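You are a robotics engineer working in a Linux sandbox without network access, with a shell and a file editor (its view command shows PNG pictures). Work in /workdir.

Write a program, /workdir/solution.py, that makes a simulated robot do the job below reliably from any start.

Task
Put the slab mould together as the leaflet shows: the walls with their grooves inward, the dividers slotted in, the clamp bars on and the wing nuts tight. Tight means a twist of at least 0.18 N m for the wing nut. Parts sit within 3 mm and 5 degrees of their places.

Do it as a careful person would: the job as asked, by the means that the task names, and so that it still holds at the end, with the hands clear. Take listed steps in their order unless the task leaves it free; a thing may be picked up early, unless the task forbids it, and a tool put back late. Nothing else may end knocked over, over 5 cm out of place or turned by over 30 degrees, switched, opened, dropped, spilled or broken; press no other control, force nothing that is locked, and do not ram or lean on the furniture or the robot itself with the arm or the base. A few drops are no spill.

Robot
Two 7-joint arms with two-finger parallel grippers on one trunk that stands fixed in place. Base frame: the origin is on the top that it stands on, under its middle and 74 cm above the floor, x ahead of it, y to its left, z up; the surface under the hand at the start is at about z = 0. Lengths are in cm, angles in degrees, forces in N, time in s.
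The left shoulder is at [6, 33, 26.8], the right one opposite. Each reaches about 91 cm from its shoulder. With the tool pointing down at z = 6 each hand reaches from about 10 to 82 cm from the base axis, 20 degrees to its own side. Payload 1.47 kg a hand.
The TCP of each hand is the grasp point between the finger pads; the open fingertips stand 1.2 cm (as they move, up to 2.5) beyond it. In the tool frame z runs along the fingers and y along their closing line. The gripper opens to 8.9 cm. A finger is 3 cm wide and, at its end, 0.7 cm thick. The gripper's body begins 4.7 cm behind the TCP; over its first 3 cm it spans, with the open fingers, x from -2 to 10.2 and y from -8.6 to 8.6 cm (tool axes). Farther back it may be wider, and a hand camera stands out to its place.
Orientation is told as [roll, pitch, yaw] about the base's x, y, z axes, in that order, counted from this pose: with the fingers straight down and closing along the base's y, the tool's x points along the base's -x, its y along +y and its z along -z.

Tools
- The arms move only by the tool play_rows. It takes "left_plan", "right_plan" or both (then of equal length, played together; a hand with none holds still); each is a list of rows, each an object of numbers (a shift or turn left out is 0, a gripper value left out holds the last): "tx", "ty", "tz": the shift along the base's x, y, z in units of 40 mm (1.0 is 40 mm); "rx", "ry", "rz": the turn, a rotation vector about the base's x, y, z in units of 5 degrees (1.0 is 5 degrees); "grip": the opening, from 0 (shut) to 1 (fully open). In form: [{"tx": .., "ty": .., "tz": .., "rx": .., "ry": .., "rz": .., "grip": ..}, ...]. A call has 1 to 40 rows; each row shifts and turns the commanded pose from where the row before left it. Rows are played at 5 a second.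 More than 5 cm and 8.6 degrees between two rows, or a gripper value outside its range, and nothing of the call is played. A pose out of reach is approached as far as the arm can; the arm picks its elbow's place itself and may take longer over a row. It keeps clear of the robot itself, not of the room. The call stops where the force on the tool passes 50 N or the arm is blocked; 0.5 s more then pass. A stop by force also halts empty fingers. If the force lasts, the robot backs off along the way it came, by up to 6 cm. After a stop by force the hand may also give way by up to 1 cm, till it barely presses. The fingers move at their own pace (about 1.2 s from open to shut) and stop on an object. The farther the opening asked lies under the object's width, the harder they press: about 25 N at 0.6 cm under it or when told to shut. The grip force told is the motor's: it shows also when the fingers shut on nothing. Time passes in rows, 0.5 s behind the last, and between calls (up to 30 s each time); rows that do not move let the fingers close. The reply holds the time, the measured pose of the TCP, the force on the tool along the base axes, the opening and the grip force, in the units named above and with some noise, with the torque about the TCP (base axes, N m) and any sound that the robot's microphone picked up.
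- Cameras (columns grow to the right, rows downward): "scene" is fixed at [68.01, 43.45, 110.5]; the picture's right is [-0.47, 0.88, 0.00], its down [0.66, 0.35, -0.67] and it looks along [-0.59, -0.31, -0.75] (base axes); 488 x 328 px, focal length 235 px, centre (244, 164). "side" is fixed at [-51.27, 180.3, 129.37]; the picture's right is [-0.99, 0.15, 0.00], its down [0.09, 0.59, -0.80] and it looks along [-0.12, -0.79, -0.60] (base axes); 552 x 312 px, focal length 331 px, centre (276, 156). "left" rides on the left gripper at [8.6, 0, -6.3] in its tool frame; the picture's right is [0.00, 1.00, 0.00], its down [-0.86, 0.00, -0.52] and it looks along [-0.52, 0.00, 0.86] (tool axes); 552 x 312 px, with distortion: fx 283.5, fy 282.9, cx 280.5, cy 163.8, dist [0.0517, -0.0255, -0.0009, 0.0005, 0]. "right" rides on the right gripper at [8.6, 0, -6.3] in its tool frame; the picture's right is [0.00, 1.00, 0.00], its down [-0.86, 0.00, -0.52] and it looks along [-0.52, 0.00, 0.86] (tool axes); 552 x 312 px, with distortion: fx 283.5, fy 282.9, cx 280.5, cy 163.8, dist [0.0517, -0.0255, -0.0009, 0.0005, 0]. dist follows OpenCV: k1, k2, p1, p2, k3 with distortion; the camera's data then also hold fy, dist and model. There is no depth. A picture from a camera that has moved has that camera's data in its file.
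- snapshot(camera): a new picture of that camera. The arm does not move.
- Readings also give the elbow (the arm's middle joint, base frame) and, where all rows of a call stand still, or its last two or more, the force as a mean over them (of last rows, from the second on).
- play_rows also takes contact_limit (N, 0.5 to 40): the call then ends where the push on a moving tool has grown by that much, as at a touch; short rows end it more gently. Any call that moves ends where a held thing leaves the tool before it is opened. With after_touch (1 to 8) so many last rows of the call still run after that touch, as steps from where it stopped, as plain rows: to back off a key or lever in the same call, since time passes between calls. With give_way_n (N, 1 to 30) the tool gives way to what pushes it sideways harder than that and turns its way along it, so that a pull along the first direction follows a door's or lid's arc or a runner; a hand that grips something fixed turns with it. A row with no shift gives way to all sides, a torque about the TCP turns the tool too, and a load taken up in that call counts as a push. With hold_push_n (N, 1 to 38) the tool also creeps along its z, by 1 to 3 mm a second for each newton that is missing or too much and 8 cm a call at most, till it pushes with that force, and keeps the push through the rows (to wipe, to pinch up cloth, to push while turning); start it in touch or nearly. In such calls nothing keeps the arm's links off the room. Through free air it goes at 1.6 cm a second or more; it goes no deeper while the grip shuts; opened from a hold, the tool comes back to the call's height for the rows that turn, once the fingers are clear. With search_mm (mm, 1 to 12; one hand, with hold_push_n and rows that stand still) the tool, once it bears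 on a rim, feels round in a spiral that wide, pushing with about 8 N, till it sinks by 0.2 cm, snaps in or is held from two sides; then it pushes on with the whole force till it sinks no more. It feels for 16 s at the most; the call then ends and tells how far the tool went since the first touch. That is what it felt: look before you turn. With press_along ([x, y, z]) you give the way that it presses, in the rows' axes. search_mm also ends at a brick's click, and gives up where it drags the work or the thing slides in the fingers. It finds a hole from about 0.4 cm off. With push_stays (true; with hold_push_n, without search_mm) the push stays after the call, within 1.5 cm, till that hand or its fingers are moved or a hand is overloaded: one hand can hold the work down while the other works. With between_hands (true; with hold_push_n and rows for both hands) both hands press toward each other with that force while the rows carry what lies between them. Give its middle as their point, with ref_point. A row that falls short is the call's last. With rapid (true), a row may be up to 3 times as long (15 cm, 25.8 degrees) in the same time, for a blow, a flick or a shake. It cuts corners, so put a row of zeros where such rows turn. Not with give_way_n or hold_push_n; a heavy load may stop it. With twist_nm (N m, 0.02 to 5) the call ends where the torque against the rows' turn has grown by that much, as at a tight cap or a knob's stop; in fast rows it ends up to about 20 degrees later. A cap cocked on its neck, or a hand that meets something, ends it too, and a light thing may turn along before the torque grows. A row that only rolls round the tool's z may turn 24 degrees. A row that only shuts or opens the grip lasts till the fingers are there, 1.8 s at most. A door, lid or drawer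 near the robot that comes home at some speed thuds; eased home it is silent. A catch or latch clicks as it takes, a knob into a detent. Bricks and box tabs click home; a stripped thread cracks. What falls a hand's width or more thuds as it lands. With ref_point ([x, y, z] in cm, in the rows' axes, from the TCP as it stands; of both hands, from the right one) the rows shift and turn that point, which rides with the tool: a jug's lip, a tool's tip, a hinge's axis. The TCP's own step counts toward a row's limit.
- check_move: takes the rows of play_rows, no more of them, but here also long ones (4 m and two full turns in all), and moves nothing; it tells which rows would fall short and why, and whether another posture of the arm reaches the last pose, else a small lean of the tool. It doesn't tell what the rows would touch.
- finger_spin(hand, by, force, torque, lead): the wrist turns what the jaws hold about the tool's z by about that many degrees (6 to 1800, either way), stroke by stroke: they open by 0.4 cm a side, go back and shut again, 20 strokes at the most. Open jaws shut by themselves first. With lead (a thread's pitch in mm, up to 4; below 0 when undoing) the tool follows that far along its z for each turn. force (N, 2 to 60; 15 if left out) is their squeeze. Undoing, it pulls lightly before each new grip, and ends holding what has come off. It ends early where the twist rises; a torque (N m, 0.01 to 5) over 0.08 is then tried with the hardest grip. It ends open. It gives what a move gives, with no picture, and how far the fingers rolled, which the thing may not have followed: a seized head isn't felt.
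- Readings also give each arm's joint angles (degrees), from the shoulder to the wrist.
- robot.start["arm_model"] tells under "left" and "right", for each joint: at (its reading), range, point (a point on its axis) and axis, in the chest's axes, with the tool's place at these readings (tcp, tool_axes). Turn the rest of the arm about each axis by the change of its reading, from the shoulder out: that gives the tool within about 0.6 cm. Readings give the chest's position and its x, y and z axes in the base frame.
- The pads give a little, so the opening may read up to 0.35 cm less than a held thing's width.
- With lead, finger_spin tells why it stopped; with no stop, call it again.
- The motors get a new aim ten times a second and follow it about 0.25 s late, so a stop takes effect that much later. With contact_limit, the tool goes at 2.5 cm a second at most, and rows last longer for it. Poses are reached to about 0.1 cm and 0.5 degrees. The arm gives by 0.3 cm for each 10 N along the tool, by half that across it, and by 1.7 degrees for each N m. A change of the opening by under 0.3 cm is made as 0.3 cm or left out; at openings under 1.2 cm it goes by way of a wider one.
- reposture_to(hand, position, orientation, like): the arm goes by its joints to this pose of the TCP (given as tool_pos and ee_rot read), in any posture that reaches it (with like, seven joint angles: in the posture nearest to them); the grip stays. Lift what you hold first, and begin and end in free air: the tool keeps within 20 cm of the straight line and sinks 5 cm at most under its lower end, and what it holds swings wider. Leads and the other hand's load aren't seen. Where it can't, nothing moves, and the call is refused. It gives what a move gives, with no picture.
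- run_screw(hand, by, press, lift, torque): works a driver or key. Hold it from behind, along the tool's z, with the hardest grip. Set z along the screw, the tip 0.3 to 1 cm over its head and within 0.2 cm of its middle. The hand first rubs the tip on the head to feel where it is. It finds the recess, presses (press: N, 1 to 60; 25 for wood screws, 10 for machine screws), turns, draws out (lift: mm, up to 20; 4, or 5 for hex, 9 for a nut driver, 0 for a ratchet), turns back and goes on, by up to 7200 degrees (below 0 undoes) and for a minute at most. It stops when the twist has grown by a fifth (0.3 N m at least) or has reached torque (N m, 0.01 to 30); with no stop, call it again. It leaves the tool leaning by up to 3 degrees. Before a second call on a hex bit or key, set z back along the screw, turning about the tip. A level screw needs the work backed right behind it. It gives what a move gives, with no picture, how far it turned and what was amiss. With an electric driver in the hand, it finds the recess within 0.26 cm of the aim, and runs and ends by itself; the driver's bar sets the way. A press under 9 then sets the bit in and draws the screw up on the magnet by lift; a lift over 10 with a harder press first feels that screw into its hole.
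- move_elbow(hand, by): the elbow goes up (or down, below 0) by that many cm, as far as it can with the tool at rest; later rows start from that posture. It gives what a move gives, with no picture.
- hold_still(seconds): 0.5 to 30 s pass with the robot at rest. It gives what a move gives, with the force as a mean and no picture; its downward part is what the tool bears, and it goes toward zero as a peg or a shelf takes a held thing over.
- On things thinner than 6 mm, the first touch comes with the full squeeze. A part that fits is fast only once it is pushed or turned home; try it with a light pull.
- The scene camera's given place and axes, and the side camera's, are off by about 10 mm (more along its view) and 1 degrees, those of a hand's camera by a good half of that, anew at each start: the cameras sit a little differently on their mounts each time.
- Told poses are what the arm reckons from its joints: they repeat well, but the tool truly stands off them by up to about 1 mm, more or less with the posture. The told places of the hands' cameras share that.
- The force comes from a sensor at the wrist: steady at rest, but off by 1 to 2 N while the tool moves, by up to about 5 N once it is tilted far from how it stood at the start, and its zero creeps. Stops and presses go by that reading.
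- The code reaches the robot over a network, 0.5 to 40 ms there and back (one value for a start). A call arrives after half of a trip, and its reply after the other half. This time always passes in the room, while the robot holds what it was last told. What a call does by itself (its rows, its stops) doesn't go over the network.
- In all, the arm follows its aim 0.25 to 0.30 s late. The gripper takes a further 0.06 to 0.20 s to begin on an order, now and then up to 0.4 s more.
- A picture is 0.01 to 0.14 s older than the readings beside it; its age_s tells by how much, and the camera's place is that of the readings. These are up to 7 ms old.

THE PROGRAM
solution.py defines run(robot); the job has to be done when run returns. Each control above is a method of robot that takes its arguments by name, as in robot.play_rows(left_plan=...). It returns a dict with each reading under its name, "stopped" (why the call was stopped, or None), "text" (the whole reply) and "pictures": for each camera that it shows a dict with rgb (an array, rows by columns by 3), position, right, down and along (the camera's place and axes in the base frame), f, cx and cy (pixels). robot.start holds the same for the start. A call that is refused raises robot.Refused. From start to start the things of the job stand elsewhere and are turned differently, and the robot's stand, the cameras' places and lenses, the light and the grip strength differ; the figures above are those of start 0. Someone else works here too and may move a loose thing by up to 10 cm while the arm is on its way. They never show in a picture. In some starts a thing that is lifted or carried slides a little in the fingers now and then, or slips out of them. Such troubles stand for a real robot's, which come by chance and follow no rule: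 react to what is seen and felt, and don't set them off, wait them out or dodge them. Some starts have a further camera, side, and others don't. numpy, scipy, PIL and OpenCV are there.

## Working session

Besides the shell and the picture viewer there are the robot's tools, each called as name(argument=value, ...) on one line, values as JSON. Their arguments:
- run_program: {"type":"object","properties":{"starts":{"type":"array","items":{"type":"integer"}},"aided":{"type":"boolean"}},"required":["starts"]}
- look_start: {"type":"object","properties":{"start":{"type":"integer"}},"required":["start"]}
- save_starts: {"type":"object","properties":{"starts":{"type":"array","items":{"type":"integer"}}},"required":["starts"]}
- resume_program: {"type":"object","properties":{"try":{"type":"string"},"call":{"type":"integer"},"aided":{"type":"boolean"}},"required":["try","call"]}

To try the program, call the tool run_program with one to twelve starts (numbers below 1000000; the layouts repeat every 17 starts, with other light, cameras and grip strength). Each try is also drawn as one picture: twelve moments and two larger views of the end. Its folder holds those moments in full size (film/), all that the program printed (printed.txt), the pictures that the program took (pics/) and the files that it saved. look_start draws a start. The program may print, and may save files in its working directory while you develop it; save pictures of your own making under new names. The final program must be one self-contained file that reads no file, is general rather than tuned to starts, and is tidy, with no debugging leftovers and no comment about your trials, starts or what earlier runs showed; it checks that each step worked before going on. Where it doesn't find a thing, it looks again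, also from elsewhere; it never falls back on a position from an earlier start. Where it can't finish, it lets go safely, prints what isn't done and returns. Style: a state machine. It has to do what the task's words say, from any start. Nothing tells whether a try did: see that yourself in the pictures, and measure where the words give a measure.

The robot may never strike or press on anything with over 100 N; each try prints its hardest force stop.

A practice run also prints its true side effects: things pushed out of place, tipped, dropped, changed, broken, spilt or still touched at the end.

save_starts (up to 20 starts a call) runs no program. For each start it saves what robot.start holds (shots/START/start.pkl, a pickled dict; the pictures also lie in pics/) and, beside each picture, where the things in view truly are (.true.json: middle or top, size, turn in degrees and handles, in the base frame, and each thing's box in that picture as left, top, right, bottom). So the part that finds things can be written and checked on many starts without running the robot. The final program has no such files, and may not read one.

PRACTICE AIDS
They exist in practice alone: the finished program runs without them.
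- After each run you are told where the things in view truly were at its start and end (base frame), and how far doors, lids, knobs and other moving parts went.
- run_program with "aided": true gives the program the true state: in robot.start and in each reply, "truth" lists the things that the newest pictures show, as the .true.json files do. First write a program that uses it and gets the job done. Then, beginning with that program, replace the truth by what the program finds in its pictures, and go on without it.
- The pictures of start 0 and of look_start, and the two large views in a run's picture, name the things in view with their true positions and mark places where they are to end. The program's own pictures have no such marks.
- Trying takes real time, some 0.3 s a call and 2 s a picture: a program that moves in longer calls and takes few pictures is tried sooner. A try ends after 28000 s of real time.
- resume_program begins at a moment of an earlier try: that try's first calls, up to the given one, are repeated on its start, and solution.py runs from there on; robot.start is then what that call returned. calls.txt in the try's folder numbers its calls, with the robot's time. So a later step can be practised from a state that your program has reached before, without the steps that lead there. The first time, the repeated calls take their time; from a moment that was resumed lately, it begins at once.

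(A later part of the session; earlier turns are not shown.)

```bash
cd /workdir && cat src/fa_mould.py src/g_room.py
```

```text
# ---------------------------------------------------------------- the mould

STROKE_OPENING, STROKE_LIFT = 4.4, 4.0


class Place:
    """Where a part belongs on the base. From the entry height down to its home, it has only a fine play.

    The rests are spots (x, y, z, turn) of the mould on which the part can stand level for a moment, the best first.
    """

    def __init__(self, kind, pose, entry, rests):
        self.kind, self.pose, self.entry, self.rests = kind, pose, entry, rests
        self.home = THREAD_TOP if kind is NUT else pose.p[2]
        self.turns = range(0, 360, 30) if kind is NUT else (0,) if kind.grooves else (0, 180)
        self.sweep = range(0, -211, -30) if kind is NUT else (0,)
        self.thing = None


def leaflet_steps():
    """The places of the parts, step by step as the leaflet shows them."""
    sides, bar_top = (1, -1), RIM + BAR.height
    return [[Place(LONG_WALL, flat(0, 8.8 * side, PLATE_TOP, 90 + 90 * side), PLATE_TOP + 0.8,
                   [(0, y * side, FLOOR_TOP, 0) for y in (5, 0, 7)]) for side in sides],
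            [Place(SHORT_WALL, flat(9.0 * side, 0, PLATE_TOP, 90 * side), RIM,
                   [(0.8 * side, 0, FLOOR_TOP, turn) for turn in (45, -45, 90, -90)]) for side in sides],
            [Place(TWO_SLOT, flat(0, 0, FLOOR_TOP), RIM,
                   [(x, y, RIM, 0) for x in (0, 4, -4) for y in (8.9, -8.9)] + [(0, 0, FLOOR_TOP, turn) for turn in (45, -45)])],
            [Place(ONE_SLOT, flat(CELL * side, 0, FLOOR_TOP, 90), RIM,
                   [(x * side, y, RIM, 0) for x in (5.7, 0, -5.7) for y in (4.4, -4.4)]) for side in sides],
            [Place(BAR, flat(9.0 * side, 0, RIM, 90), STUD_TOP, [(x * side, 0, RIM, 0) for x in (5.75, 0, -5.75)])
             for side in sides],
            [Place(NUT, flat(x, y, bar_top), STUD_TOP, [(x, y - 3 * np.sign(y), bar_top, 0)]) for x, y in STUDS]]


class Mould:
    """The base and the parts that have been put on it. Each wing nut is tried for tightness twice, crosswise."""

    def __init__(self, pose):
        self.base = Thing(BASE, pose)
        self.level = 0.0
        self.steps = leaflet_steps()
        self.untried = [self.steps[-1][corner] for corner in (0, 3, 1, 2)] * 2

    @property
    def places(self):
        return [place for step in self.steps for place in step]

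    @property
    def things(self):
        return [self.base] + [place.thing for place in self.places if place.thing]

    def open_places(self):
        """The empty places of the first step that isn't done."""
        return next(filter(None, ([place for place in step if not place.thing] for step in self.steps)), [])

    def target(self, place, turn=0):
        """The pose for a part, lined up with the grooves that take its ends."""
        pose = self.base.pose @ place.pose.turned(turn * Z)
        grooves = [thing.pose(groove) for thing in self.things for groove in thing.kind.grooves]
        ends = pose(np.outer((-0.5, 0.5), place.kind.length * X))
        near = [groove for end in ends for groove in grooves if np.linalg.norm((groove - end)[:2]) < 0.5]
        if len(near) != 2:
            return pose
        return flat(*np.mean(near, 0)[:2], pose.p[2], heading(near[1] - near[0]))

    def move_to(self, pose):
        """Notes that the base stands at another pose, with all that is on it."""
        motion = pose @ self.base.pose.inv()
        for thing in self.things:
            thing.pose = motion @ thing.pose

    def measure(self, views, scenery, doubt=1.0):
        """Fits the mould as the leaflet shows it to new views, and then each part; returns the parts that don't show."""
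        base = self.base.pose.at_height(self.level)
        places = [place for place in self.places if place.thing and place.kind.outlines]
        ideal = [Thing(BASE, base)] + [Thing(place.kind, base @ place.pose) for place in places]
        whole = Group(ideal, (doubt, doubt, 0.08, 0.07, 0.07, 3 * doubt))
        others = [thing for thing in scenery if thing.kind is NUT or thing not in self.things]
        fit(views, [whole], others, reaches=COARSE if doubt > 0.5 else (4,) + FINE, choosy=True)
        log('  mould q %.2f n %d' % (whole.quality, whole.seen.sum()), whole.total, whole.spread)
        if whole.quality < 0.5:
            raise MouldMoved("the mould is not where it was")
        self.move_to(flat(*ideal[0].pose.p, ideal[0].pose.yaw))
        singles = [Group([place.thing], (0.05, 0.05, 0, 0, 0, 0.2)) for place in places]
        if singles:
            fit(views, singles, scenery, reaches=(2, 1.5), choosy=True)
        log('   singles', [(g.things[0].kind.name[:5], round(g.quality, 2), int(g.seen.sum()), g.total[[0, 1, 5]].round(3).tolist()) for g in singles])
        return [group.things[0] for group in singles if group.seen.sum() > 40 and group.quality < 0.4]

    def contains(self, place, thing):
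        """Whether a part sits in a place; a wing nut need only be on its stud."""
        target = self.target(place)
        if thing.kind is NUT:
            return thing.pose.R[2, 2] > 0.9 and np.all(np.abs(thing.pose.p - target.p) < (0.35, 0.35, 1.0))
        gaps = [(thing.pose @ symmetry).gap(target) for symmetry in thing.kind.symmetries]
        return any(np.linalg.norm(shift) < 0.25 and np.linalg.norm(turn) < 3 for shift, turn in gaps)


# ---------------------------------------------------------------- keeping clear

TRUNK = Boxes.column(0, 0, 5.6, 0, 5) + Boxes.column(0, 0, 5.0, 5, 16) + Boxes.column(0, 0, 2.5, 16, 100)
BEHIND_TRUNK = Boxes.spanning((-100, -9, -18, 18, 0, 100))
DETOUR = np.array([25, 20, 0, 25, 20, 25, 40])
LEVERS = np.array([0.8, 0.9, 0, 0.7, 0.4, 0.5, 0.3])  # cm that the hand moves for a degree of each joint


def descent(height, end):
    """Poses straight down from a height to a pose, without that."""
    return [end.at_height(z) for z in np.arange(height, end.p[2] + 0.1, -4.0)]


class Room:
    """What stands around the arms, and ways that keep clear of it."""

    def __init__(self, arms):
        self.arms = arms
        self.fixtures, self.other_work, self.cautious = Boxes(), Boxes(), True
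        self.mould, self.loose, self.free_spots = None, [], []
        self.chance = np.random.default_rng(0)

    @property
    def things(self):
        return (self.mould.things if self.mould else []) + self.loose

    @property
    def joint_margin(self):
        return 10 if self.cautious else 3

    def other(self, arm):
        return self.arms[1 - self.arms.index(arm)]

    def obstacles(self, arm, without=(), other_arm=True):
        """Everything that this arm could hit; the other arm may be left out if it is to be parked."""
        other = self.other(arm)
        boxes = BENCH + TRUNK + self.fixtures + joined(thing.boxes for thing in self.things if thing not in without)
        boxes += self.other_work if self.cautious else Boxes()
        boxes += other.pedestal + Boxes.column(*other.chain.shoulder[:2], 12.5, 17, 36)
        return boxes + other.boxes(1.5) if other_arm else boxes

    @staticmethod
    def clearance(arm, joints, hand_boxes, obstacles):
        hand = hand_boxes.placed(arm.chain.frames(joints)[0])
        return min(hand.distance(obstacles + arm.stem.grown(0.4) + BEHIND_TRUNK),
                   arm.chain.links(joints).distance(obstacles) + 1.0)

    def gap(self, arm, pose, hand_boxes, obstacles, joint_margin=None):
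        """Clearance of an arm with its tool at a pose; minus infinity where it can't get there."""
        joints = arm.chain.solve(pose)
        if joints is None or arm.chain.margin(joints) < (joint_margin or self.joint_margin):
            return -math.inf
        return self.clearance(arm, joints, hand_boxes, obstacles)

    def effort(self, arm, pose, opening, thing=None, approach=7):
        """How awkward it is to come down to a pose with the fingers open; infinite where it can't be done."""
        hand, obstacles = gripper_boxes(opening, 0.7), self.obstacles(arm, [thing], other_arm=False)
        if any(self.gap(arm, via, hand, obstacles) < 0.1 for via in (pose, pose.raised(2.5))):
            return math.inf
        clearance = self.gap(arm, pose.backed(approach), hand, obstacles)
        if clearance < 0.5:
            return math.inf
        joints = arm.chain.solve(pose)
        return max(0, 30 - arm.chain.margin(joints)) / 6 + max(0, 3 - clearance) / 2 + abs(joints[3] - 120) / 60

    @staticmethod
    def within_reach(arm, pose):
        """The pose, drawn toward the shoulder if it would stretch the arm."""
        inward = unit((arm.chain.shoulder - pose.p) * [1, 1, 0])
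        for pull in np.arange(0, 20, 1.5):
            joints = arm.chain.solve(pose.moved(pull * inward))
            if joints is not None and joints[3] > 36:
                return pose.moved(pull * inward)
        return pose

    @staticmethod
    def plain_routes(arm, goal):
        """Straight to the goal; or up, across and down, the lowest first."""
        start, chain = arm.pose, arm.chain
        arc = chain.arc(chain.solve(start, loosely=True), chain.solve(goal))
        shares = np.linspace(0, 1, len(arc) + 2)[1:-1]
        chord = [Pose(start.p + share * (goal.p - start.p), via.R) for share, via in zip(shares, arc)]
        inward = [via.moved(12 * math.sin(math.pi * share) * unit((chain.shoulder - via.p) * [1, 1, 0]))
                  for share, via in zip(shares, arc)]
        yield [], chord, []
        for height, track in itertools.product(np.arange(max(start.p[2], goal.p[2]), 52, 4.0), (chord, arc, inward)):
            yield descent(height, start)[::-1], [via.at_height(height) for via in track], descent(height, goal)

    def winding_route(self, first, last, is_free):
        """Joint angles along a free way, or None: two trees of paths grow toward each other from its ends."""
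        def branches(path, aim):
            count = math.ceil(np.linalg.norm((aim - path[-1]) * LEVERS) / 2.5)
            steps = list(itertools.takewhile(is_free, np.linspace(path[-1], aim, count + 1)[1:]))
            return [path + steps[:length] for length in range(len(steps) + 1)], len(steps) == count

        def grow(tree, aim):
            paths, arrived = branches(min(tree, key=lambda path: np.linalg.norm((aim - path[-1]) * LEVERS)), aim)
            tree += paths[1:]
            return paths[-1], arrived

        trees = [[first]], [[last]]
        for attempt in range(300):
            side = attempt % 2
            around = first + self.chance.random() * (last - first)
            ours, _ = grow(trees[side], around + self.chance.normal(size=7) * DETOUR * min(1.3, 0.5 + attempt / 60))
            theirs, met = grow(trees[1 - side], ours[-1])
            if met:
                route = theirs + ours[-2::-1] if side else ours + theirs[-2::-1]
                for _ in range(25):
                    start, end = sorted(self.chance.integers(len(route), size=2))
                    paths, arrived = branches(route[:start + 1], route[end])
                    route = paths[-1] + route[end + 1:] if arrived else route
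                return route[1:-1]
        return None

    def way(self, arm, goal):
        """Poses that lead safely to the goal, each with its clearance. After a balk, a winding way comes first."""
        obstacles, hand, chain = self.obstacles(arm), arm.hand_boxes, arm.chain
        first, last = chain.solve(arm.pose, loosely=True), chain.solve(goal)
        if first is None or last is None:
            raise NoWay(f"a pose is out of the {arm.hand} hand's reach")
        ends = [(end.p, self.clearance(arm, joints, hand, obstacles) - 0.3) for end, joints in ((arm.pose, first), (goal, last))]

        def plain(need):
            for route in self.plain_routes(arm, goal):
                leasts = min(need, ends[0][1]), need, min(need, ends[1][1])
                vias = [(self.within_reach(arm, via), least) for stretch, least in zip(route, leasts) for via in stretch]
                if all(self.gap(arm, via, hand, obstacles, 2) >= least for via, least in vias):
                    joints = [first] + [chain.solve(via) for via, _ in vias] + [last]
                    if np.abs(np.diff(joints, axis=0)).max() < 45:
                        return joints[1:-1]
            return None

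        def winding(need):
            def is_free(joints):
                point = chain.frames(joints)[0].p
                least = min(need, *(slack + 0.1 * np.linalg.norm(point - end) for end, slack in ends))
                return (chain.margin(joints) >= min(5, chain.margin(first), chain.margin(last))
                        and joints[5] >= min(20, first[5], last[5]) and self.clearance(arm, joints, hand, obstacles) >= least)
            return self.winding_route(first, last, is_free)

        for need, search in itertools.product((2.0, 0.8), (winding, plain) if arm.balked else (plain, winding)):
            route = search(need)
            log('   way', arm.hand, search.__name__, need, route and len(route)) if search is winding or need < 2 else None
            if route is not None:
                return [(chain.frames(via)[0], self.clearance(arm, via, hand, obstacles)) for via in route] + [(goal, 0.0)]
        raise NoWay(f"no free way was found for the {arm.hand} hand")

    def go(self, arm, goal):
        """Moves along a free way, in legs between which the elbow is brought back."""
        way, leg = self.way(arm, goal), []
        arm.balked = True
        for via, gap in way:
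            leg.append(via)
            if via is goal or len(leg) >= 7 and gap > 4:
                arm.follow(leg)
                if via is not goal:
                    arm.straighten()
                leg = []
        arm.balked = False

    def back_out(self, arm):
        """Feels a hand up and toward its own side of the room, after a move that went wrong."""
        if arm.pose.p[2] < 18:
            arm.feel((18 - arm.pose.p[2]) * Z, limit=10, step=0.5)
        if arm.balked:
            home = arm.chain.shoulder + 36 * unit((arm.pose.p - arm.chain.shoulder) * [1, 1, 0])
            arm.feel(6 * unit(home - arm.pose.p), limit=10, step=0.5)
        arm.straighten()

    def park(self, arm):
        """Takes an arm out of the other's way, as far to its own side as the room allows."""
        side = np.sign(arm.chain.shoulder[1])
        hand, obstacles = arm.hand_boxes, self.obstacles(arm)
        for azimuth in side * np.array([85, 65, 45, 25, 5, -15, -30, -45]):
            for radius in (32, 26):
                goal = Pose(arm.chain.shoulder * [1, 1, 0] + radius * direction(azimuth) + 34 * Z,
                            tool_axes(azimuth + 180))
                if np.linalg.norm(goal.p - arm.pose.p) < 1:
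                    return
                if self.gap(arm, goal, hand, obstacles) > 3:
                    with contextlib.suppress(NoWay):
                        return self.go(arm, goal)
        raise Trouble(f"no place was found to park the {arm.hand} arm")

    def view(self, arm):
        """A new picture of this arm's camera."""
        picture = arm.link.call("snapshot", camera=arm.hand)["pictures"][arm.hand]
        fingers = finger_boxes(arm.opening).grown(0.15).placed(arm.pose)
        return View(picture, arm.eye, TRUNK + self.other(arm).boxes() + arm.pedestal + fingers)

    def viewpoints(self, arm, point, distance, count, slants=(CAMERA_SLANT, 15, 45, 0, 55)):
        """Up to so many safe poses from which the camera sees a point, spread round it."""
        hand = arm.hand_boxes
        obstacles = self.obstacles(arm, other_arm=False)
        screens = self.fixtures + TRUNK + arm.pedestal + self.other(arm).pedestal
        azimuth, poses = heading(point - arm.chain.shoulder), []
        for roll in range(20, 341, 20):
            for slant in slants:
                pose = looking_at(point, distance, azimuth + roll, slant)
                if (self.gap(arm, pose, hand, obstacles, 17) > 2.5
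                        and not screens.hide(point[None], pose(CAMERA_AT))[0]):
                    poses.append(pose)
                    break
        picks = sorted({int((index + 0.5) * len(poses) / count) for index in range(count)})
        poses = [poses[index] for index in picks] if poses else []
        return poses if (arm.pose.yaw + 180 - azimuth) % 360 < 180 else poses[::-1]

    def views_from(self, arm, poses):
        """Pictures from those of the poses that can be reached."""
        views = []
        if poses:
            self.park(self.other(arm))
        for pose in poses:
            with contextlib.suppress(NoWay):
                self.go(arm, pose)
                views.append(self.view(arm))
        return views
```

```bash
cd /workdir && cat src/ga_grips.py
```

```text
# ---------------------------------------------------------------- grips

class Grip:
    """A way to hold a part: the tool's pose in the part's frame, the width held and the opening before.

    A low grip needs the fingertips just above what the part lies on.
    """

    def __init__(self, pose, width, opening, cost, low=False, symmetry=Pose()):
        self.pose, self.width, self.opening, self.cost, self.low = pose, width, opening, cost, low
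        self.symmetry = symmetry

    def mirrored(self, symmetry):
        return Grip(symmetry @ self.pose, self.width, self.opening, self.cost, self.low, symmetry)

    @property
    def askew(self):
        """Whether the pads meet the part at a slant."""
        return np.abs(self.pose.R[:, 1]).max() < 0.99

    def fits(self, width):
        return max(self.width - 0.4, 0.15) < width < self.width + 0.35

    def leaves_room_for(self, other):
        """Whether a second hand can hold the part at the same time, and come and go."""
        if self.pose.R[:, 2] @ other.pose.R[:, 2] < -0.75:
            return False
        ours, theirs = (joined(gripper_boxes(grip.opening).placed(grip.pose.backed(back)) for back in (0, 4))
                        for grip in (self, other))
        return ours.distance(theirs) > 0.45


def side_grips(kind, quarters, offsets, leans):
    """Grips from the long sides of a part, off its middle toward the camera, with the tool's pitch and roll."""
    grips = []
    for quarter, yaw, offset, (pitch, roll) in itertools.product(quarters, (0, 180), offsets, leans):
        width, height = (kind.height, kind.width) if quarter % 180 else (kind.width, kind.height)
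        R = tool_axes(yaw, pitch, roll)
        slope, corner = abs(R[2, 1]), 1.5 * abs(R[2, 0])
        bite = min(1.6, 0.42 * height) + slope * width / 2 if roll else height - min(0.2, height / 4)
        depth = min(2.7, bite - corner)
        if depth > 0.15 * height:
            held = min(depth, height)
            opening = width + (1.0 + slope * held if roll else 1.5)
            tip = (height / 2 - depth) * Z - offset * direction(yaw) + (held / 2 - depth) * R[1, 2] / R[2, 2] * Y
            pose = Pose(kind.middle, spin(quarter * X)) @ Pose(tip, R).backed(finger_reach(width))
            cost = abs(pitch) / 8 + (pitch < 0) + abs(roll) / (3 if width > height else 5) + abs(offset - offsets[0]) / 3
            grips.append(Grip(pose, width, opening, cost, low=height < 1 or roll != 0))
    return grips


def nut_grips(nut, twists, pitches, offsets, lift=0.12, play=1.0):
    """Grips from above on a nut as it lies; without a twist the fingers close on the ends of its wings.

    Leaning fingers take it with their low corners, and then hold the hub better than the wings.
    """
    corners, hub, grips = nut.pose(NUT_PIECES.reshape(-1, 3)), nut.pose(0.7 * Z), []
    for twist, pitch, offset in itertools.product(twists, pitches, offsets):
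        yaw = nut.pose.yaw + 90 + twist
        across, R = (corners - hub) @ direction(yaw + 90), tool_axes(yaw, pitch)
        shift = (offset - np.clip(0.035 * pitch, -1.15, 1.15)) * direction(yaw)
        shift += (across.max() + across.min()) / 2 * direction(yaw + 90)
        tip = Pose(hub + shift, R).at_height(max(corners[:, 2].min(), -0.1) + lift + 1.5 * abs(R[2, 0]))
        by_wings, width, ends = abs(wrap(twist, 180)) < 35, np.ptp(across), tip.local(nut.pose(WING_ENDS))
        bite = np.where(np.abs(ends[..., 0]) < 1.4, -ends[..., 2], 0).max(1).min() if by_wings else 1.0
        cost = abs(offset) / 2 + (pitch / 16) ** 2 * (1.5 if by_wings else 1) + 10 * max(0, 0.45 - bite)
        if bite > 0.15:
            grips.append(Grip(nut.pose.inv() @ tip.backed(finger_reach(width)), width, width + play, cost, low=True))
    return grips


def pushing_grips(thing, way):
    """Places for shut fingertips just behind a part, from which they can push it one way; they may lean for reach."""
    corners, fingers, across, grips = thing.boxes.corners()[0], finger_boxes(0), np.cross(Z, way), []
    behind = thing.middle + (((corners - thing.middle) @ way).min() - 2.6) * way
    for aside, height, turn, lean in itertools.product((0, 1.5, -1.5), (0.2, 1.1, 2.2), range(0, 360, 90), (0, 20, 35)):
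        tool = Pose(behind + aside * across, spin(lean * across) @ tool_axes(heading(way) + turn)).backed(finger_reach(0))
        tool = tool.raised(corners[:, 2].min() + height - fingers.placed(tool).corners()[..., 2].min())
        before, after = (fingers.placed(tool.moved(step * way)).distance(thing.boxes) for step in (0, 3))
        if before > 0.3 and after < -0.35 * thing.kind.size.min():
            grips.append(Grip(thing.pose.inv() @ tool, 0, 0, abs(aside) + height + lean / 20))
    return grips


SEATING_GRIPS = {kind: side_grips(kind, [0], offsets, [(pitch, 0) for pitch in (0, 12, -12, 24)]) for kind, offsets in (
    (LONG_WALL, (1.6, 4.0)), (SHORT_WALL, (1.5, 4.0)), (TWO_SLOT, (1.5, 4.0)), (ONE_SLOT, (2.4, 4.5)), (BAR, (4.6, 7.0)))}
SEATING_GRIPS[NUT] = [Grip(Pose(1.3 * Z, TOOL_DOWN).backed(finger_reach(NUT.width)), NUT.width, 1.5, 0.0)]
RAIL_GRIPS = [Grip(Pose((0, side * RAIL_AT, PLATE_TOP + 0.2), tool_axes(yaw)).backed(finger_reach(RAIL_WIDTH)),
                   RAIL_WIDTH, RAIL_WIDTH + 0.65, 0.0) for side in (1, -1) for yaw in (0, 180)]


def passing_grips(kind, leans):
    """Grips from all sides and all along a part, for a hand that only passes it on."""
    far, end = kind.length / 2 - 2.2, kind.length / 2 - 0.3
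    return side_grips(kind, range(0, 360, 90), (3.5, far, 0, -3.5, -far, end, -end), leans)


# ---------------------------------------------------------------- planning

SLIDE = 4.0


class Hold:
    """One hand's share in moving a part. The hand that seats it has a place, and the turn that the part gets there."""

    def __init__(self, arm, grip, cost, place=None, turn=0):
        self.arm, self.grip, self.cost, self.place, self.turn = arm, grip, cost, place, turn

    def mirrored(self, symmetry):
        return Hold(self.arm, self.grip.mirrored(symmetry), self.cost, self.place, self.turn)


class Plan:
    """How a part gets to its place: the holds, and its poses where two hands meet.

    A plan with a spot only lays the part down again, with the tool at that pose; one with a push only shifts it.
    """

    def __init__(self, thing, holds, meetings=(), spot=None, push=None):
        self.thing, self.holds, self.meetings = thing, list(holds), list(meetings)
        self.spot, self.push = spot, push
        self.misses = 0


def cheapest_first(holds):
    return sorted((hold for hold in holds if hold.cost < math.inf), key=lambda hold: hold.cost)


class Planner:
    """Chooses hands and grips."""

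    def __init__(self, room):
        self.room = room
        self.failed_picks = []

    def pick_cost(self, arm, grip, thing):
        pose = thing.pose @ grip.pose
        if pose.R[2, 2] > -0.5:
            return math.inf
        failures = sum(np.linalg.norm(pose.p - other.p) < 1.2 and (pose.R * other.R).sum() > 2.9 for other in self.failed_picks)
        return grip.cost + 3 * failures + 6 * (1 + pose.R[2, 2]) + self.room.effort(arm, pose, grip.opening, thing)

    def picks(self, thing, grips):
        return cheapest_first(Hold(arm, grip, self.pick_cost(arm, grip, thing)) for arm in self.room.arms for grip in grips)

    def puts(self, places, thing=None):
        """All the holds with which a part can be seated in one of the places."""
        @functools.cache
        def effort(arm, grip, place, turn):
            opening, approach = (STROKE_OPENING, STROKE_LIFT) if place.kind is NUT else (grip.opening, 7)
            return self.room.effort(arm, self.room.mould.target(place, turn) @ grip.pose, opening, thing, approach)

        return cheapest_first(
            Hold(arm, grip, grip.cost + max(effort(arm, grip, place, (turn + more) % 360) for more in place.sweep), place, turn)
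            for arm in self.room.arms for place in places for grip in SEATING_GRIPS[place.kind] for turn in place.turns)

    def puts_by_caution(self, places, thing=None):
        """First the cautious puts; then those that go near a joint's limit or where other work may stand."""
        for cautious in (True, False):
            self.room.cautious = cautious
            if puts := self.puts(places, thing):
                yield puts

    def plan(self, puts, things):
        """The simplest plan that brings one of the things to one of the puts, or None."""
        direct = []
        for thing in things:
            thing.relabel()
            for pick in self.picks(thing, SEATING_GRIPS[thing.kind]):
                direct += [(pick.cost + put.cost - pick.grip.cost, Plan(thing, [put])) for put in puts
                           if put.arm is pick.arm and put.grip is pick.grip]
        if direct:
            return min(direct, key=lambda each: each[0])[1]
        ways = (self.pass_nut, self.set_aside) if things[0].kind is NUT else (self.pass_once, self.pass_twice)
        return next(filter(None, (way(thing, puts) for way in ways for thing in things)), None)

    def relay(self, thing, chains, tries=12):
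        """A plan for the cheapest chain of holds whose hands can meet."""
        chains = (chain for chain in sorted(chains, key=lambda chain: sum(hold.cost for hold in chain))
                  if all(giver.grip.leaves_room_for(taker.grip) for giver, taker in zip(chain, chain[1:])))
        meeting = functools.cache(lambda giver, taker: self.meeting(thing, giver, taker))
        for chain in itertools.islice(chains, tries):
            if all(meeting(*pair) for pair in zip(chain, chain[1:])):
                return Plan(thing, chain, [meeting(*pair) for pair in zip(chain, chain[1:])])
        return None

    @staticmethod
    def takers(puts):
        """For each hand and grip its best put, on every side of the part that is alike."""
        best = {(put.arm, put.grip): put for put in puts[::-1]}
        return [put.mirrored(symmetry) for put in best.values() for symmetry in put.place.kind.symmetries]

    def any_picks(self, thing):
        leans = list(itertools.product((0, 24, -24), (0, 12, -12, 20, -20, 28, -28)))
        return self.picks(thing, passing_grips(thing.kind, leans))[:16]

    def pass_once(self, thing, puts, picks=None):
        pairs = itertools.product(self.any_picks(thing) if picks is None else picks, self.takers(puts))
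        return self.relay(thing, [(pick, put) for pick, put in pairs if pick.arm is not put.arm])

    def pass_twice(self, thing, puts, picks=None):
        between = [Hold(arm, grip, grip.cost) for arm in self.room.arms for grip in passing_grips(thing.kind, [(0, 0)])]
        chains = []
        for pick in picks or self.any_picks(thing)[:6]:
            seconds = [hold for hold in between if hold.arm is not pick.arm and pick.grip.leaves_room_for(hold.grip)]
            chains += [(pick, second, put) for second in seconds for put in self.takers(puts)
                       if put.arm is pick.arm and put.grip.cost < 2]
        return self.relay(thing, chains, 24)

    def pass_nut(self, nut, puts):
        return self.pass_once(nut, puts, self.picks(nut, nut_grips(nut, (0, 180), (0, 12, -12), (0, 0.5, -0.5, 0.9, -0.9))))

    def set_aside(self, nut, _):
        """A plan that takes a nut however it can be had, in a narrow spot with less play, and lays it down again."""
        twists = range(0, 360, 15)
        picks = self.picks(nut, nut_grips(nut, twists, (0, 14, -14, 23, -23, 30, -30, 38, -36, 46), (0, 0.5, -0.5)))
        picks = picks or self.picks(nut, nut_grips(nut, twists, (0, 6, -6), (0, 0.5, -0.5, 1, -1, 1.5, -1.5), 0.45, 0.3))
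        pose = self.laying_pose(picks[0].arm, nut) if picks else None
        return Plan(nut, picks[:1], spot=pose) if pose else None

    def laying_pose(self, layer, nut):
        """The pose in which a hand lays a nut where either hand can take it from all sides; None if there is none."""
        options = []
        for spot in self.room.free_spots:
            poses = [Pose(spot + 0.1 * Z, tool_axes(yaw)).backed(finger_reach(0)) for yaw in range(0, 360, 30)]
            efforts = {arm: np.array([self.room.effort(arm, pose, 5.0, nut) for pose in poses]) for arm in self.room.arms}
            worst = sum(min(9, each.reshape(2, -1).min(0).max()) for each in efforts.values())
            options += [(worst + effort, pose) for effort, pose in zip(efforts[layer], poses) if effort < math.inf]
        return min(options, key=lambda each: each[0], default=(0, None))[1]

    def push_free(self, thing):
        """A plan that pushes a long part to where a hand can best get at it, as a last resort just anywhere; or None."""
        start, options = thing.pose, []
        around = self.room.fixtures + joined(other.boxes for other in self.room.things if other is not thing)
        least = min(0, thing.boxes.distance(around)) - 0.4
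        for turn, distance in itertools.product(() if thing.kind is NUT else range(0, 360, 90), (4, 7)):
            way = direction(start.yaw + turn)
            if min(thing.boxes.placed(Pose(step * way)).distance(around) for step in range(1, distance)) > least:
                holds = [hold for hold in self.picks(thing, pushing_grips(thing, way)) if all(
                    self.room.effort(hold.arm, (start @ hold.grip.pose).moved(step * way), 0, thing) < math.inf
                    for step in (distance / 2, distance))]
                thing.pose = start.moved((distance - 1) * way)
                if holds:
                    cost = min((pick.cost for pick in self.any_picks(thing)), default=math.inf) + distance / 3
                    options.append((cost, Plan(thing, holds[:1], push=distance * way)))
                thing.pose = start
        cost, plan = min(options, key=lambda option: option[0], default=(0, None))
        return plan if cost < math.inf or not self.room.cautious else None

    def best_slide(self):
        """The shift of the empty base that leaves the fewest places out of both hands' reach."""
        base, best = self.room.mould.base, (math.inf, None)
        start, around = base.pose, self.room.fixtures + joined(thing.boxes for thing in self.room.loose)
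        for way in np.zeros(3), Y, -Y, X, -X:
            base.pose = start @ Pose(SLIDE * way)
            if best[0] > 0 and (not way.any() or base.boxes.distance(around) > 0.5):
                count = sum(not self.puts([place]) for place in self.room.mould.places)
                best = min(best, (count, base.pose.p - start.p), key=lambda each: each[0])
        base.pose = start
        return best[1]

    def meeting(self, thing, giver, taker):
        """A pose of a part in which both hands can hold it, low and not over the mould; None if there is none."""
        first, second = giver.grip.pose, taker.grip.pose
        up = -unit(first.R[:, 2] + second.R[:, 2])
        side = unit(np.cross(up, first(-20 * Z) - second(-20 * Z)))
        upright = Pose((first.p + second.p) / 2, np.c_[np.cross(side, up), side, up]).inv()
        facing = heading(giver.arm.chain.shoulder - taker.arm.chain.shoulder)
        mould = self.room.mould.base.pose.p

        def awkwardness(option):
            x, y, z, swing = option
            over_mould = max(0, 21 - math.hypot(x - mould[0], y - mould[1]))
            return z / 8 + abs(swing) / 60 + over_mould / 4 + np.linalg.norm((x, y) - thing.middle[:2]) / 40

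        @functools.cache
        def clear(arm):
            return self.room.obstacles(arm, [thing], other_arm=False)

        options = itertools.product((24, 32, 40), range(-28, 29, 8), (11, 17, 25), (0, 25, -25, 50, -50, 80, -80))
        for x, y, z, swing in sorted(options, key=awkwardness):
            pose = flat(x, y, z, facing + swing) @ upright
            if thing.kind.boxes.placed(pose).distance(clear(giver.arm)) < 3:
                continue
            bodies = []
            for hold in (giver, taker):
                tool, hand = pose @ hold.grip.pose, gripper_boxes(hold.grip.opening)
                if any(self.room.gap(hold.arm, via, hand, clear(hold.arm), 17) < 2.5 for via in (tool, tool.backed(7))):
                    break
                bodies.append((hold.arm.chain.links(hold.arm.chain.solve(tool)), hand.placed(tool)))
            else:
                (links, hand), (other_links, other_hand) = bodies
                if min(links.distance(other_links + other_hand), hand.distance(other_links)) > 2:
                    return pose
        return None
```

```bash
cd /workdir && sed -n 1,400p src/h_job.py
```

```text
# ---------------------------------------------------------------- the job

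OUTLOOKS = ((28, 20, 42), (44, 14, 42), (14, 52, 42))
PECKS = [(0, 0, 0), (0, 0.06, 0), (0, -0.06, 0), (0.07, 0, 0), (-0.07, 0, 0), (0, 0, 0.4), (0, 0, -0.4),
         (0.06, 0.1, 0), (-0.06, -0.1, 0), (-0.12, 0.05, 0), (0.12, -0.05, 0)]
NUT_PECKS = [np.zeros(3)] + [radius * direction(angle) for radius, step in ((0.13, 60), (0.26, 30))
                             for angle in range(90, 450, step)]
NUDGES = [(0, 0), (0.09, 0), (-0.09, 0), (0.17, 0), (-0.17, 0), (0, 0.09), (0, -0.09)]
REACHES = [(0, 0), (0, 0.2), (0, -0.2), (0, 0.4), (0, -0.4), (0.4, 0), (-0.4, 0)]
IN_HAND = (0.3, 0.15, 0.3, 3, 5, 2)
OVER_STUDS = STUD_TOP + 2.5
LOOSENED = 0.9
TIGHT = 0.36  # N m, with a margin for the noise of the reading and for settling
STROKE_END = 195
SLACK = 90  # degrees by which a wing nut first stays short of the bar
SETBACKS_PER_PART, SETBACKS_IN_ALL = 16, 60


class Job:
    """The state machine. Each state is a method that returns the next state, or None at the end."""

    def __init__(self, robot):
        link = Link(robot)
        self.arms = [Arm(link, hand) for hand in HANDS]
        self.room = Room(self.arms)
        self.planner = Planner(self.room)
        self.views, self.bench = [], None
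        self.plan = self.goal = self.sought = self.stray = None
        self.resume_at = self.survey
        self.setbacks = self.all_setbacks = 0

    @property
    def mould(self):
        return self.room.mould

    @property
    def hold(self):
        return self.plan.holds[0]

    def nearest_first(self, point):
        return sorted(self.arms, key=lambda arm: np.linalg.norm((point - arm.chain.shoulder)[:2]))

    # ------------------------------------------------------------ finding everything

    def look_around(self):
        """Each hand turns on the spot, high up, to find the base and the leaflet."""
        for arm in self.arms:
            arm.line(arm.pose.at_height(max(38, arm.pose.p[2])))
            spot = arm.pose.p
            if self.setbacks:
                spot = OUTLOOKS[self.setbacks % len(OUTLOOKS)] * np.array([1, np.sign(arm.chain.shoulder[1]), 1])
                self.room.park(self.room.other(arm))
            azimuth = heading(spot - arm.chain.shoulder)
            rolls = np.linspace(30, 330, 5)[::1 if (arm.pose.yaw + 180 - azimuth) % 360 < 180 else -1]
            arm.reposture(Pose(spot, tool_axes(azimuth + rolls[0])))
            for roll in rolls:
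                arm.line(Pose(spot, tool_axes(azimuth + roll)))
                self.views.append(self.room.view(arm))
            arm.straighten()
        base = find_base(self.views)
        if base is None:
            raise Trouble("the base was not found")
        for arm in self.arms:
            white_balance(self.views, base, arm.eye)
        self.note_surroundings(base)
        self.room.mould = Mould(base)
        return self.calibrate

    def note_surroundings(self, base):
        """The leaflet tells how the bench is laid out, and where the wall behind it is."""
        leaflet = find_leaflet(self.views, base)
        if leaflet is None:
            raise Trouble("the leaflet was not found")
        self.room.fixtures = leaflet_boxes(leaflet) + wall_boxes(leaflet)
        self.room.other_work = leaflet_boxes(leaflet, 36, 120)
        self.bench = Pose(base.p, leaflet.R)

    def calibrate(self):
        """Views of the base from all round give its place, and how the cameras sit on the hands."""
        base = self.mould.base
        middle = base.pose(FLOOR_TOP * Z)
        for arm in self.nearest_first(middle)[::-1]:
            poses = self.room.viewpoints(arm, middle, 30, 5)
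            poses += self.room.viewpoints(arm, middle, 25, 2, slants=(0, 15, 45))[::-1]
            self.views += self.room.views_from(arm, poses)
        eyes, trials = [arm.eye for arm in self.arms], []
        for quarter in (0, 90):
            for eye in eyes:
                eye.error = np.zeros(6)
            group = Group([Thing(BASE, base.pose.turned(quarter * Z))], (1, 1, 0.05, 0, 0, 4))
            fit(self.views, [group], eyes=eyes, reaches=(12, 9) + COARSE)
            trials.append((group.quality, group.things[0].pose, [eye.error for eye in eyes]))
        quality, base.pose, errors = max(trials, key=lambda trial: trial[0])
        log('  calibrate', [t[0] for t in trials], base.pose.p, base.pose.yaw, errors)
        if quality < 0.6:
            raise Trouble("the base's outline does not fit the pictures")
        for eye, error in zip(eyes, errors):
            eye.error = error
            white_balance(self.views, base.pose, eye)
        self.note_surroundings(base.pose.at_height(0))
        return self.survey

    def look_over(self, spots, distance, count):
        """Views of spots on the bench, each by the nearer arm that can see it."""
        plans = {arm: [] for arm in self.arms}
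        for spot in spots:
            wanted = count
            for arm in self.nearest_first(spot):
                poses = self.room.viewpoints(arm, spot, distance, wanted) if wanted else []
                plans[arm] += poses
                wanted -= len(poses)
        return [view for arm, poses in plans.items() for view in self.room.views_from(arm, poses)]

    def survey(self):
        """Finds the parts in their holders and the wing nuts on the bench."""
        room, base = self.room, self.mould.base
        self.views += self.look_over(self.bench([(x, 3, 3) for x in (-36, -22, 22, 36)]), 30, 2)
        for kinds, count in (([LONG_WALL], 2), ([SHORT_WALL], 2), ([ONE_SLOT, TWO_SLOT], 3), ([BAR], 2)):
            frame = self.bench.at_height(base.pose.p[2] + HOLDER_TOP)
            room.loose += find_standing(self.views, kinds, frame, (56, 28), room.things, count)
        groups = [Group([base], (1, 1, 0.1, 0, 0, 4))] + [Group([thing], LOOSE) for thing in room.loose]
        fit(self.views, groups, eyes=[arm.eye for arm in self.arms], reaches=(5,) + FINE)
        self.mould.level = base.pose.p[2]
        for kinds, width, rim in (((LONG_WALL, SHORT_WALL), 20.0, 2.5), ((ONE_SLOT, TWO_SLOT), 21.5, 1.75)):
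            parts = [thing for thing in room.loose if thing.kind in kinds]
            if parts:
                holder = Holder(parts, self.bench, width, rim)
                room.fixtures += holder.boxes
                room.free_spots += holder.free_spots
                room.other_work += holder.beyond if ONE_SLOT in kinds else Boxes()
        room.loose += find_nuts(self.views, self.bench, (65, 50), (0.9,), room.things)
        log('  eyes', [a.eye.error for a in self.arms], [round(g.quality, 2) for g in groups], 'base', base.pose.p, base.pose.yaw)
        log(*['  found %s %s %.1f\n' % (t.kind.name, t.middle, t.pose.yaw) for t in room.loose])
        self.setbacks = 0
        return self.make_room

    def make_room(self):
        """Where a place lies too near a shoulder for either hand, draws the empty base a little way on by a rail."""
        self.resume_at = self.make_room if self.setbacks < 3 else self.choose
        base, shift = self.mould.base, self.planner.best_slide()
        log('  slide', shift)
        holds = [hold for hold in self.planner.picks(base, RAIL_GRIPS)
                 if self.room.effort(hold.arm, (base.pose @ hold.grip.pose).moved(shift), 1, base) < math.inf]
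        if not shift.any() or not holds:
            return self.choose
        arm, grip = holds[0].arm, holds[0].grip
        self.room.park(self.room.other(arm))
        arm.set_opening(grip.opening)
        self.room.go(arm, (base.pose @ grip.pose).raised(8))
        arm.straighten()
        self.mould.measure([self.room.view(arm)], self.room.things)
        goal = base.pose @ grip.pose
        arm.line(goal.raised(1.5))
        arm.feel(goal.p - arm.pose.p)
        if arm.pose.p[2] > goal.p[2] + 0.3 or not grip.fits(arm.shut()):
            log('  rail', arm.pose.gap(goal), arm.opening, arm.wrench())
            self.planner.failed_picks.append(goal)
            arm.release(grip.opening)
            raise Trouble("the fingers missed the base's rail")
        start, self.resume_at = arm.pose.p, self.choose
        arm.feel(shift, limit=25, step=0.3)
        log('  slid', arm.pose.p - start, arm.wrench())
        self.mould.move_to(base.pose.moved((arm.pose.p - start) * [1, 1, 0]))
        arm.release(grip.opening)
        self.mould.measure([self.room.view(arm)], self.room.things)
        return self.choose

    def find_mould(self):
        """Looks for the mould anew, from all sides."""
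        base = self.mould.base.pose
        for arm in self.arms:
            self.room.back_out(arm)
        views = self.look_over([base(FLOOR_TOP * Z)], 36, 5)
        found = find_base(views)
        if found is None:
            raise MouldMoved("the mould was not found")
        self.mould.move_to(flat(*found.p[:2], base.p[2], base.yaw + wrap(found.yaw - base.yaw, 90)))
        self.mould.measure(views, self.room.things, 1.5)
        return self.regroup

    def find(self, views, kind, point, radius):
        """Adds a part that the views show near a point to those known; tells whether there was one."""
        if kind is NUT:
            found = find_nuts(views, flat(*point[:2]), (radius, radius), (0.9, 3.0, 8.5), self.room.things)
        else:
            targets = [self.mould.target(place) for place in self.mould.open_places() if place.kind is kind]
            found = find_stray(views, kind, point, radius, self.room.things, self.room.fixtures, targets)
        log('  find', kind.name, point, [(t.middle, t.pose.R[2]) for t in found])
        self.room.loose += found
        self.stray = min(found, key=lambda thing: np.linalg.norm(thing.middle - point), default=None)
        return bool(found)

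    def search_near(self):
        """Looks from all sides where a part was last known to be, and then round that spot."""
        kind, spot = self.sought[0], np.r_[self.sought[1][:2], 2.0]
        views = self.look_over([spot], 28, 4)
        if not self.find(views, kind, spot, 15):
            views += self.look_over([spot + 17 * direction(angle) for angle in range(0, 360, 90)], 30, 2)
            self.find(views, kind, spot, 30)
        return self.choose

    def search_wide(self):
        """Looks over the whole bench, spot by spot, for a part of the kind that is wanted next."""
        kind = self.mould.open_places()[0].kind
        spots = self.bench([(x, y, 2) for x in (0, -28, 28, -52, 52) for y in (4, -20)])
        for spot in spots:
            if self.find(self.look_over([spot], 32, 3), kind, spot, 20):
                return self.choose
        print(f"No {kind.name} was found.")
        return self.give_up

    # ------------------------------------------------------------ fetching a part

    def choose(self):
        """Chooses the next part, its place, the hands and the grips; a part that had strayed goes first."""
        places, self.resume_at = self.mould.open_places(), self.choose
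        if not places:
            return self.tighten if self.mould.untried else self.finish
        things = [thing for thing in self.room.loose if thing.kind is places[0].kind]
        if not things:
            return self.search_wide
        for place, thing in itertools.product(places, things):
            if self.mould.contains(place, thing):
                return self.adopt(place, thing)
        self.plan = self.best_plan(places, things)
        if not self.plan:
            self.room.loose.remove(things[0])
            raise Missing(f"no way was found to fetch a {things[0].kind.name}", things[0].kind, things[0].middle)
        log('  plan', self.plan.thing.kind.name, self.plan.thing.middle, [(h.arm.hand, h.grip.pose.p, h.grip.pose.R[:, 2], round(h.cost, 1), h.place and h.place.pose.p, h.turn) for h in self.plan.holds], [m.p for m in self.plan.meetings], self.plan.spot and self.plan.spot.p)
        return self.hover

    def best_plan(self, places, things):
        """The plan for one of the things, or None."""
        for puts in self.planner.puts_by_caution(places):
            plan = self.planner.plan(puts, [self.stray]) if self.stray in things else None
            plan = plan or self.planner.plan(puts, things) or self.planner.push_free(things[0])
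            if plan:
                return plan
        return None

    def adopt(self, place, thing):
        """Goes on with a part that has slipped into its place."""
        if thing.kind is not NUT:
            self.room.loose.remove(thing)
            place.thing = Thing(place.kind, self.mould.target(place))
            return self.choose
        thing.pose = flat(*self.mould.target(place).p[:2], self.mould.base.pose.p[2] + THREAD_TOP, thing.pose.yaw)
        self.reach_nut(place, thing)
        self.room.loose.remove(thing)
        thing.pose = self.target.at_height(self.target.p[2] + self.nut_gap() - 0.1).turned(-self.swept(thing.pose.yaw) * Z)
        self.hold.arm.set_opening(STROKE_OPENING)
        return self.run_down

    def hover(self):
        """Looks at the part from just above; if it has moved, the plan is made anew."""
        thing, arm, grip = self.plan.thing, self.hold.arm, self.hold.grip
        pose, stance = thing.pose, thing.stance
        self.room.park(self.room.other(arm))
        arm.set_opening(grip.opening)
        self.room.go(arm, (pose @ grip.pose).backed(7))
        arm.straighten()
        if not relocate(thing, self.room.view(arm), self.room.things):
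            self.room.loose.remove(thing)
            raise Missing(f"the {thing.kind.name} is not where it was", thing.kind, thing.middle)
        self.goal = thing.stance @ stance.inv() @ pose @ grip.pose
        shift, turn = pose.gap(thing.pose)
        log('  relocated', thing.middle, shift, turn)
        return self.choose if np.linalg.norm(shift) > 1 or np.linalg.norm(turn) > 15 else self.reach_down

    def reach_down(self):
        """Feels down to the part; after a touch just short of the goal, the fingertips keep room to shut above that."""
        arm, grip, along = self.hold.arm, self.hold.grip, self.goal.R[:, 2]
        arm.line(self.goal.backed(3.5))
        touched = arm.feel(self.goal.p + 0.3 * grip.low * along - arm.pose.p, step=0.3)
        log('  down', touched, arm.pose.gap(self.goal))
        if touched and (self.goal.p - arm.pose.p) @ along > 0.5:
            arm.release(grip.opening)
            raise Trouble(f"the fingers met something at the {self.plan.thing.kind.name}")
        if touched and grip.low:
            arm.feel(0.45 * along, limit=2.5, step=0.06)
            log('  again', arm.pose.gap(self.goal), arm.read('contact_force'))
        if touched:
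            room = finger_reach(grip.width) - finger_reach(grip.opening) + (0 if grip.low else 0.12)
            arm.play([row(-room * along), row()])
        return self.pick_up if self.plan.push is None else self.push_part

    def push_part(self):
        """Pushes a part that no hand can get at a little way on."""
        thing, arm = self.plan.thing, self.hold.arm
        self.room.loose.remove(thing)
        arm.feel(self.plan.push, limit=5, step=0.25)
        log('  pushed', self.plan.push, arm.pose.p - self.goal.p)
        clear = arm.pose.moved(-0.5 * unit(self.plan.push))
        arm.follow([clear, clear.backed(8)])
        arm.set_opening(FULL_OPEN)
        raise Missing(f"the {thing.kind.name} had to be pushed free", thing.kind, thing.middle + self.plan.push)

    def pick_up(self):
        """Shuts the fingers on the part and lifts it."""
        thing, arm, grip = self.plan.thing, self.hold.arm, self.hold.grip
        width = arm.shut()
        log('  gripped', width, grip.width, arm.pose.gap(self.goal))
        caught = grip.fits(width) or self.plan.spot and width > 0.2
        if caught or thing.kind is NUT:
            self.room.loose.remove(thing)
        if not caught:
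            arm.release(grip.opening)
            text = f"the fingers missed the {thing.kind.name}"
            raise Missing(text, NUT, thing.middle) if thing.kind is NUT else Trouble(text)
        arm.take(thing)
        arm.play([row(0.5 * Z), row()])
        if arm.feel(1.6 * Z, limit=10, step=0.4):
            arm.release(grip.opening)
            raise Missing(f"the {thing.kind.name} did not come free", thing.kind, thing.middle)
        arm.line(self.room.within_reach(arm, arm.pose.raised(5)))
        return self.size_up if grip.askew and thing.kind is not NUT else self.carry

    def size_up(self):
        """Sees how far a part that was taken askew has turned between the pads, and plans the rest of its way anew."""
        arm, grip, thing = self.hold.arm, self.hold.grip, self.plan.thing
        view, pads = self.room.view(arm), arm.pose.backed(-2)
        groups = [Group([Thing(thing.kind, arm.load.pose.turned(roll * pads.R[:, 0], pads.p))], IN_HAND, pads)
                  for roll in range(-28, 29, 7)]
        for group in groups:
            fit([view], [group], reaches=(5,) + FINE)
        best = max(groups, key=lambda group: group.quality + group.ends_quality / 2)
        log('  size up', [(round(g.quality, 2), round(g.ends_quality, 2), (arm.pose.inv() @ g.things[0].pose).R[1].round(2)) for g in groups], grip.pose.inv().R[1])
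        if best.found:
            arm.held.pose = arm.pose.inv() @ best.things[0].pose
        grip.pose = arm.held.pose.inv()
        puts = self.planner.puts(self.mould.open_places())
        plans = (way(thing, puts, [self.hold]) for way in (self.planner.pass_once, self.planner.pass_twice))
        self.plan = next(filter(None, plans), self.plan)
        return self.carry

    def carry(self):
        if len(self.plan.holds) > 1:
            return self.hand_over
        return self.lay_down if self.plan.spot else self.set_level

    def hand_over(self):
        """The other hand takes the part in free air."""
        giving, taking = self.plan.holds[:2]
        giver, taker = giving.arm, taking.arm
        self.room.park(taker)
        self.room.go(giver, giver.holding(self.plan.meetings[0]))
        giver.straighten()
        taker.set_opening(taking.grip.opening)
        self.room.go(taker, (giver.load.pose @ taking.grip.pose).backed(7))
        load = giver.load
        refit(load, [self.room.view(giver), self.room.view(taker)], IN_HAND, giver.pose.backed(-2))
        giver.held.pose = giver.pose.inv() @ load.pose
        if not self.reach_for(giver, taker, taking.grip):
            self.plan.misses += 1
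            if self.plan.misses > 1:
                self.plan_to_lay_down()
            raise Trouble(f"the {taker.hand} hand could not take the {load.kind.name}")
        self.plan.misses = 0
        taker.take(Thing(load.kind, giver.load.pose @ taking.grip.symmetry))
        taking.grip = taking.grip.mirrored(taking.grip.symmetry)
        del self.plan.holds[0], self.plan.meetings[0]
        giver.release(giving.grip.opening)
        self.room.park(giver)
        return self.carry

    @staticmethod
    def reach_for(giver, taker, grip):
        """Feels in with open fingers, a little to one side after each bump; tells whether they got the part."""
        for aside in REACHES:
            giver.check_hold()
            goal = giver.load.pose @ grip.pose @ Pose(np.r_[aside, 0])
            taker.line(goal.backed(3.5))
            taker.feel(goal.p - taker.pose.p, limit=2.5, step=0.25)
            log('  reach', aside, taker.pose.gap(goal))
            if np.linalg.norm(goal.p - taker.pose.p) < 0.3 and grip.fits(taker.shut()):
                log('  taken', taker.opening, taker.wrench())
                return True
            taker.release(grip.opening)
        return False

    def plan_to_lay_down(self):
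        """Changes the plan: a wing nut goes to a free spot, any other part back to where it was."""
        arm, thing = self.hold.arm, self.plan.thing
        spot = self.planner.laying_pose(arm, thing) if thing.kind is NUT else None
        self.plan = Plan(thing, [self.hold], spot=spot or arm.holding(thing.pose))

    def lay_down(self):
        """Lays the part on a free spot, to be fetched from there."""
        arm, kind = self.hold.arm, self.plan.thing.kind
        self.room.park(self.room.other(arm))
        self.room.go(arm, self.plan.spot.raised(6))
        arm.line(self.plan.spot.raised(2))
        if not arm.feel(-3 * Z, limit=2.0):
            raise Trouble(f"the {kind.name} found nothing to lie on")
        self.sought = kind, arm.pose.p
        self.setbacks += 1
        arm.release(arm.opening + 2)
        return self.search_near if self.setbacks <= SETBACKS_PER_PART else self.give_up
```

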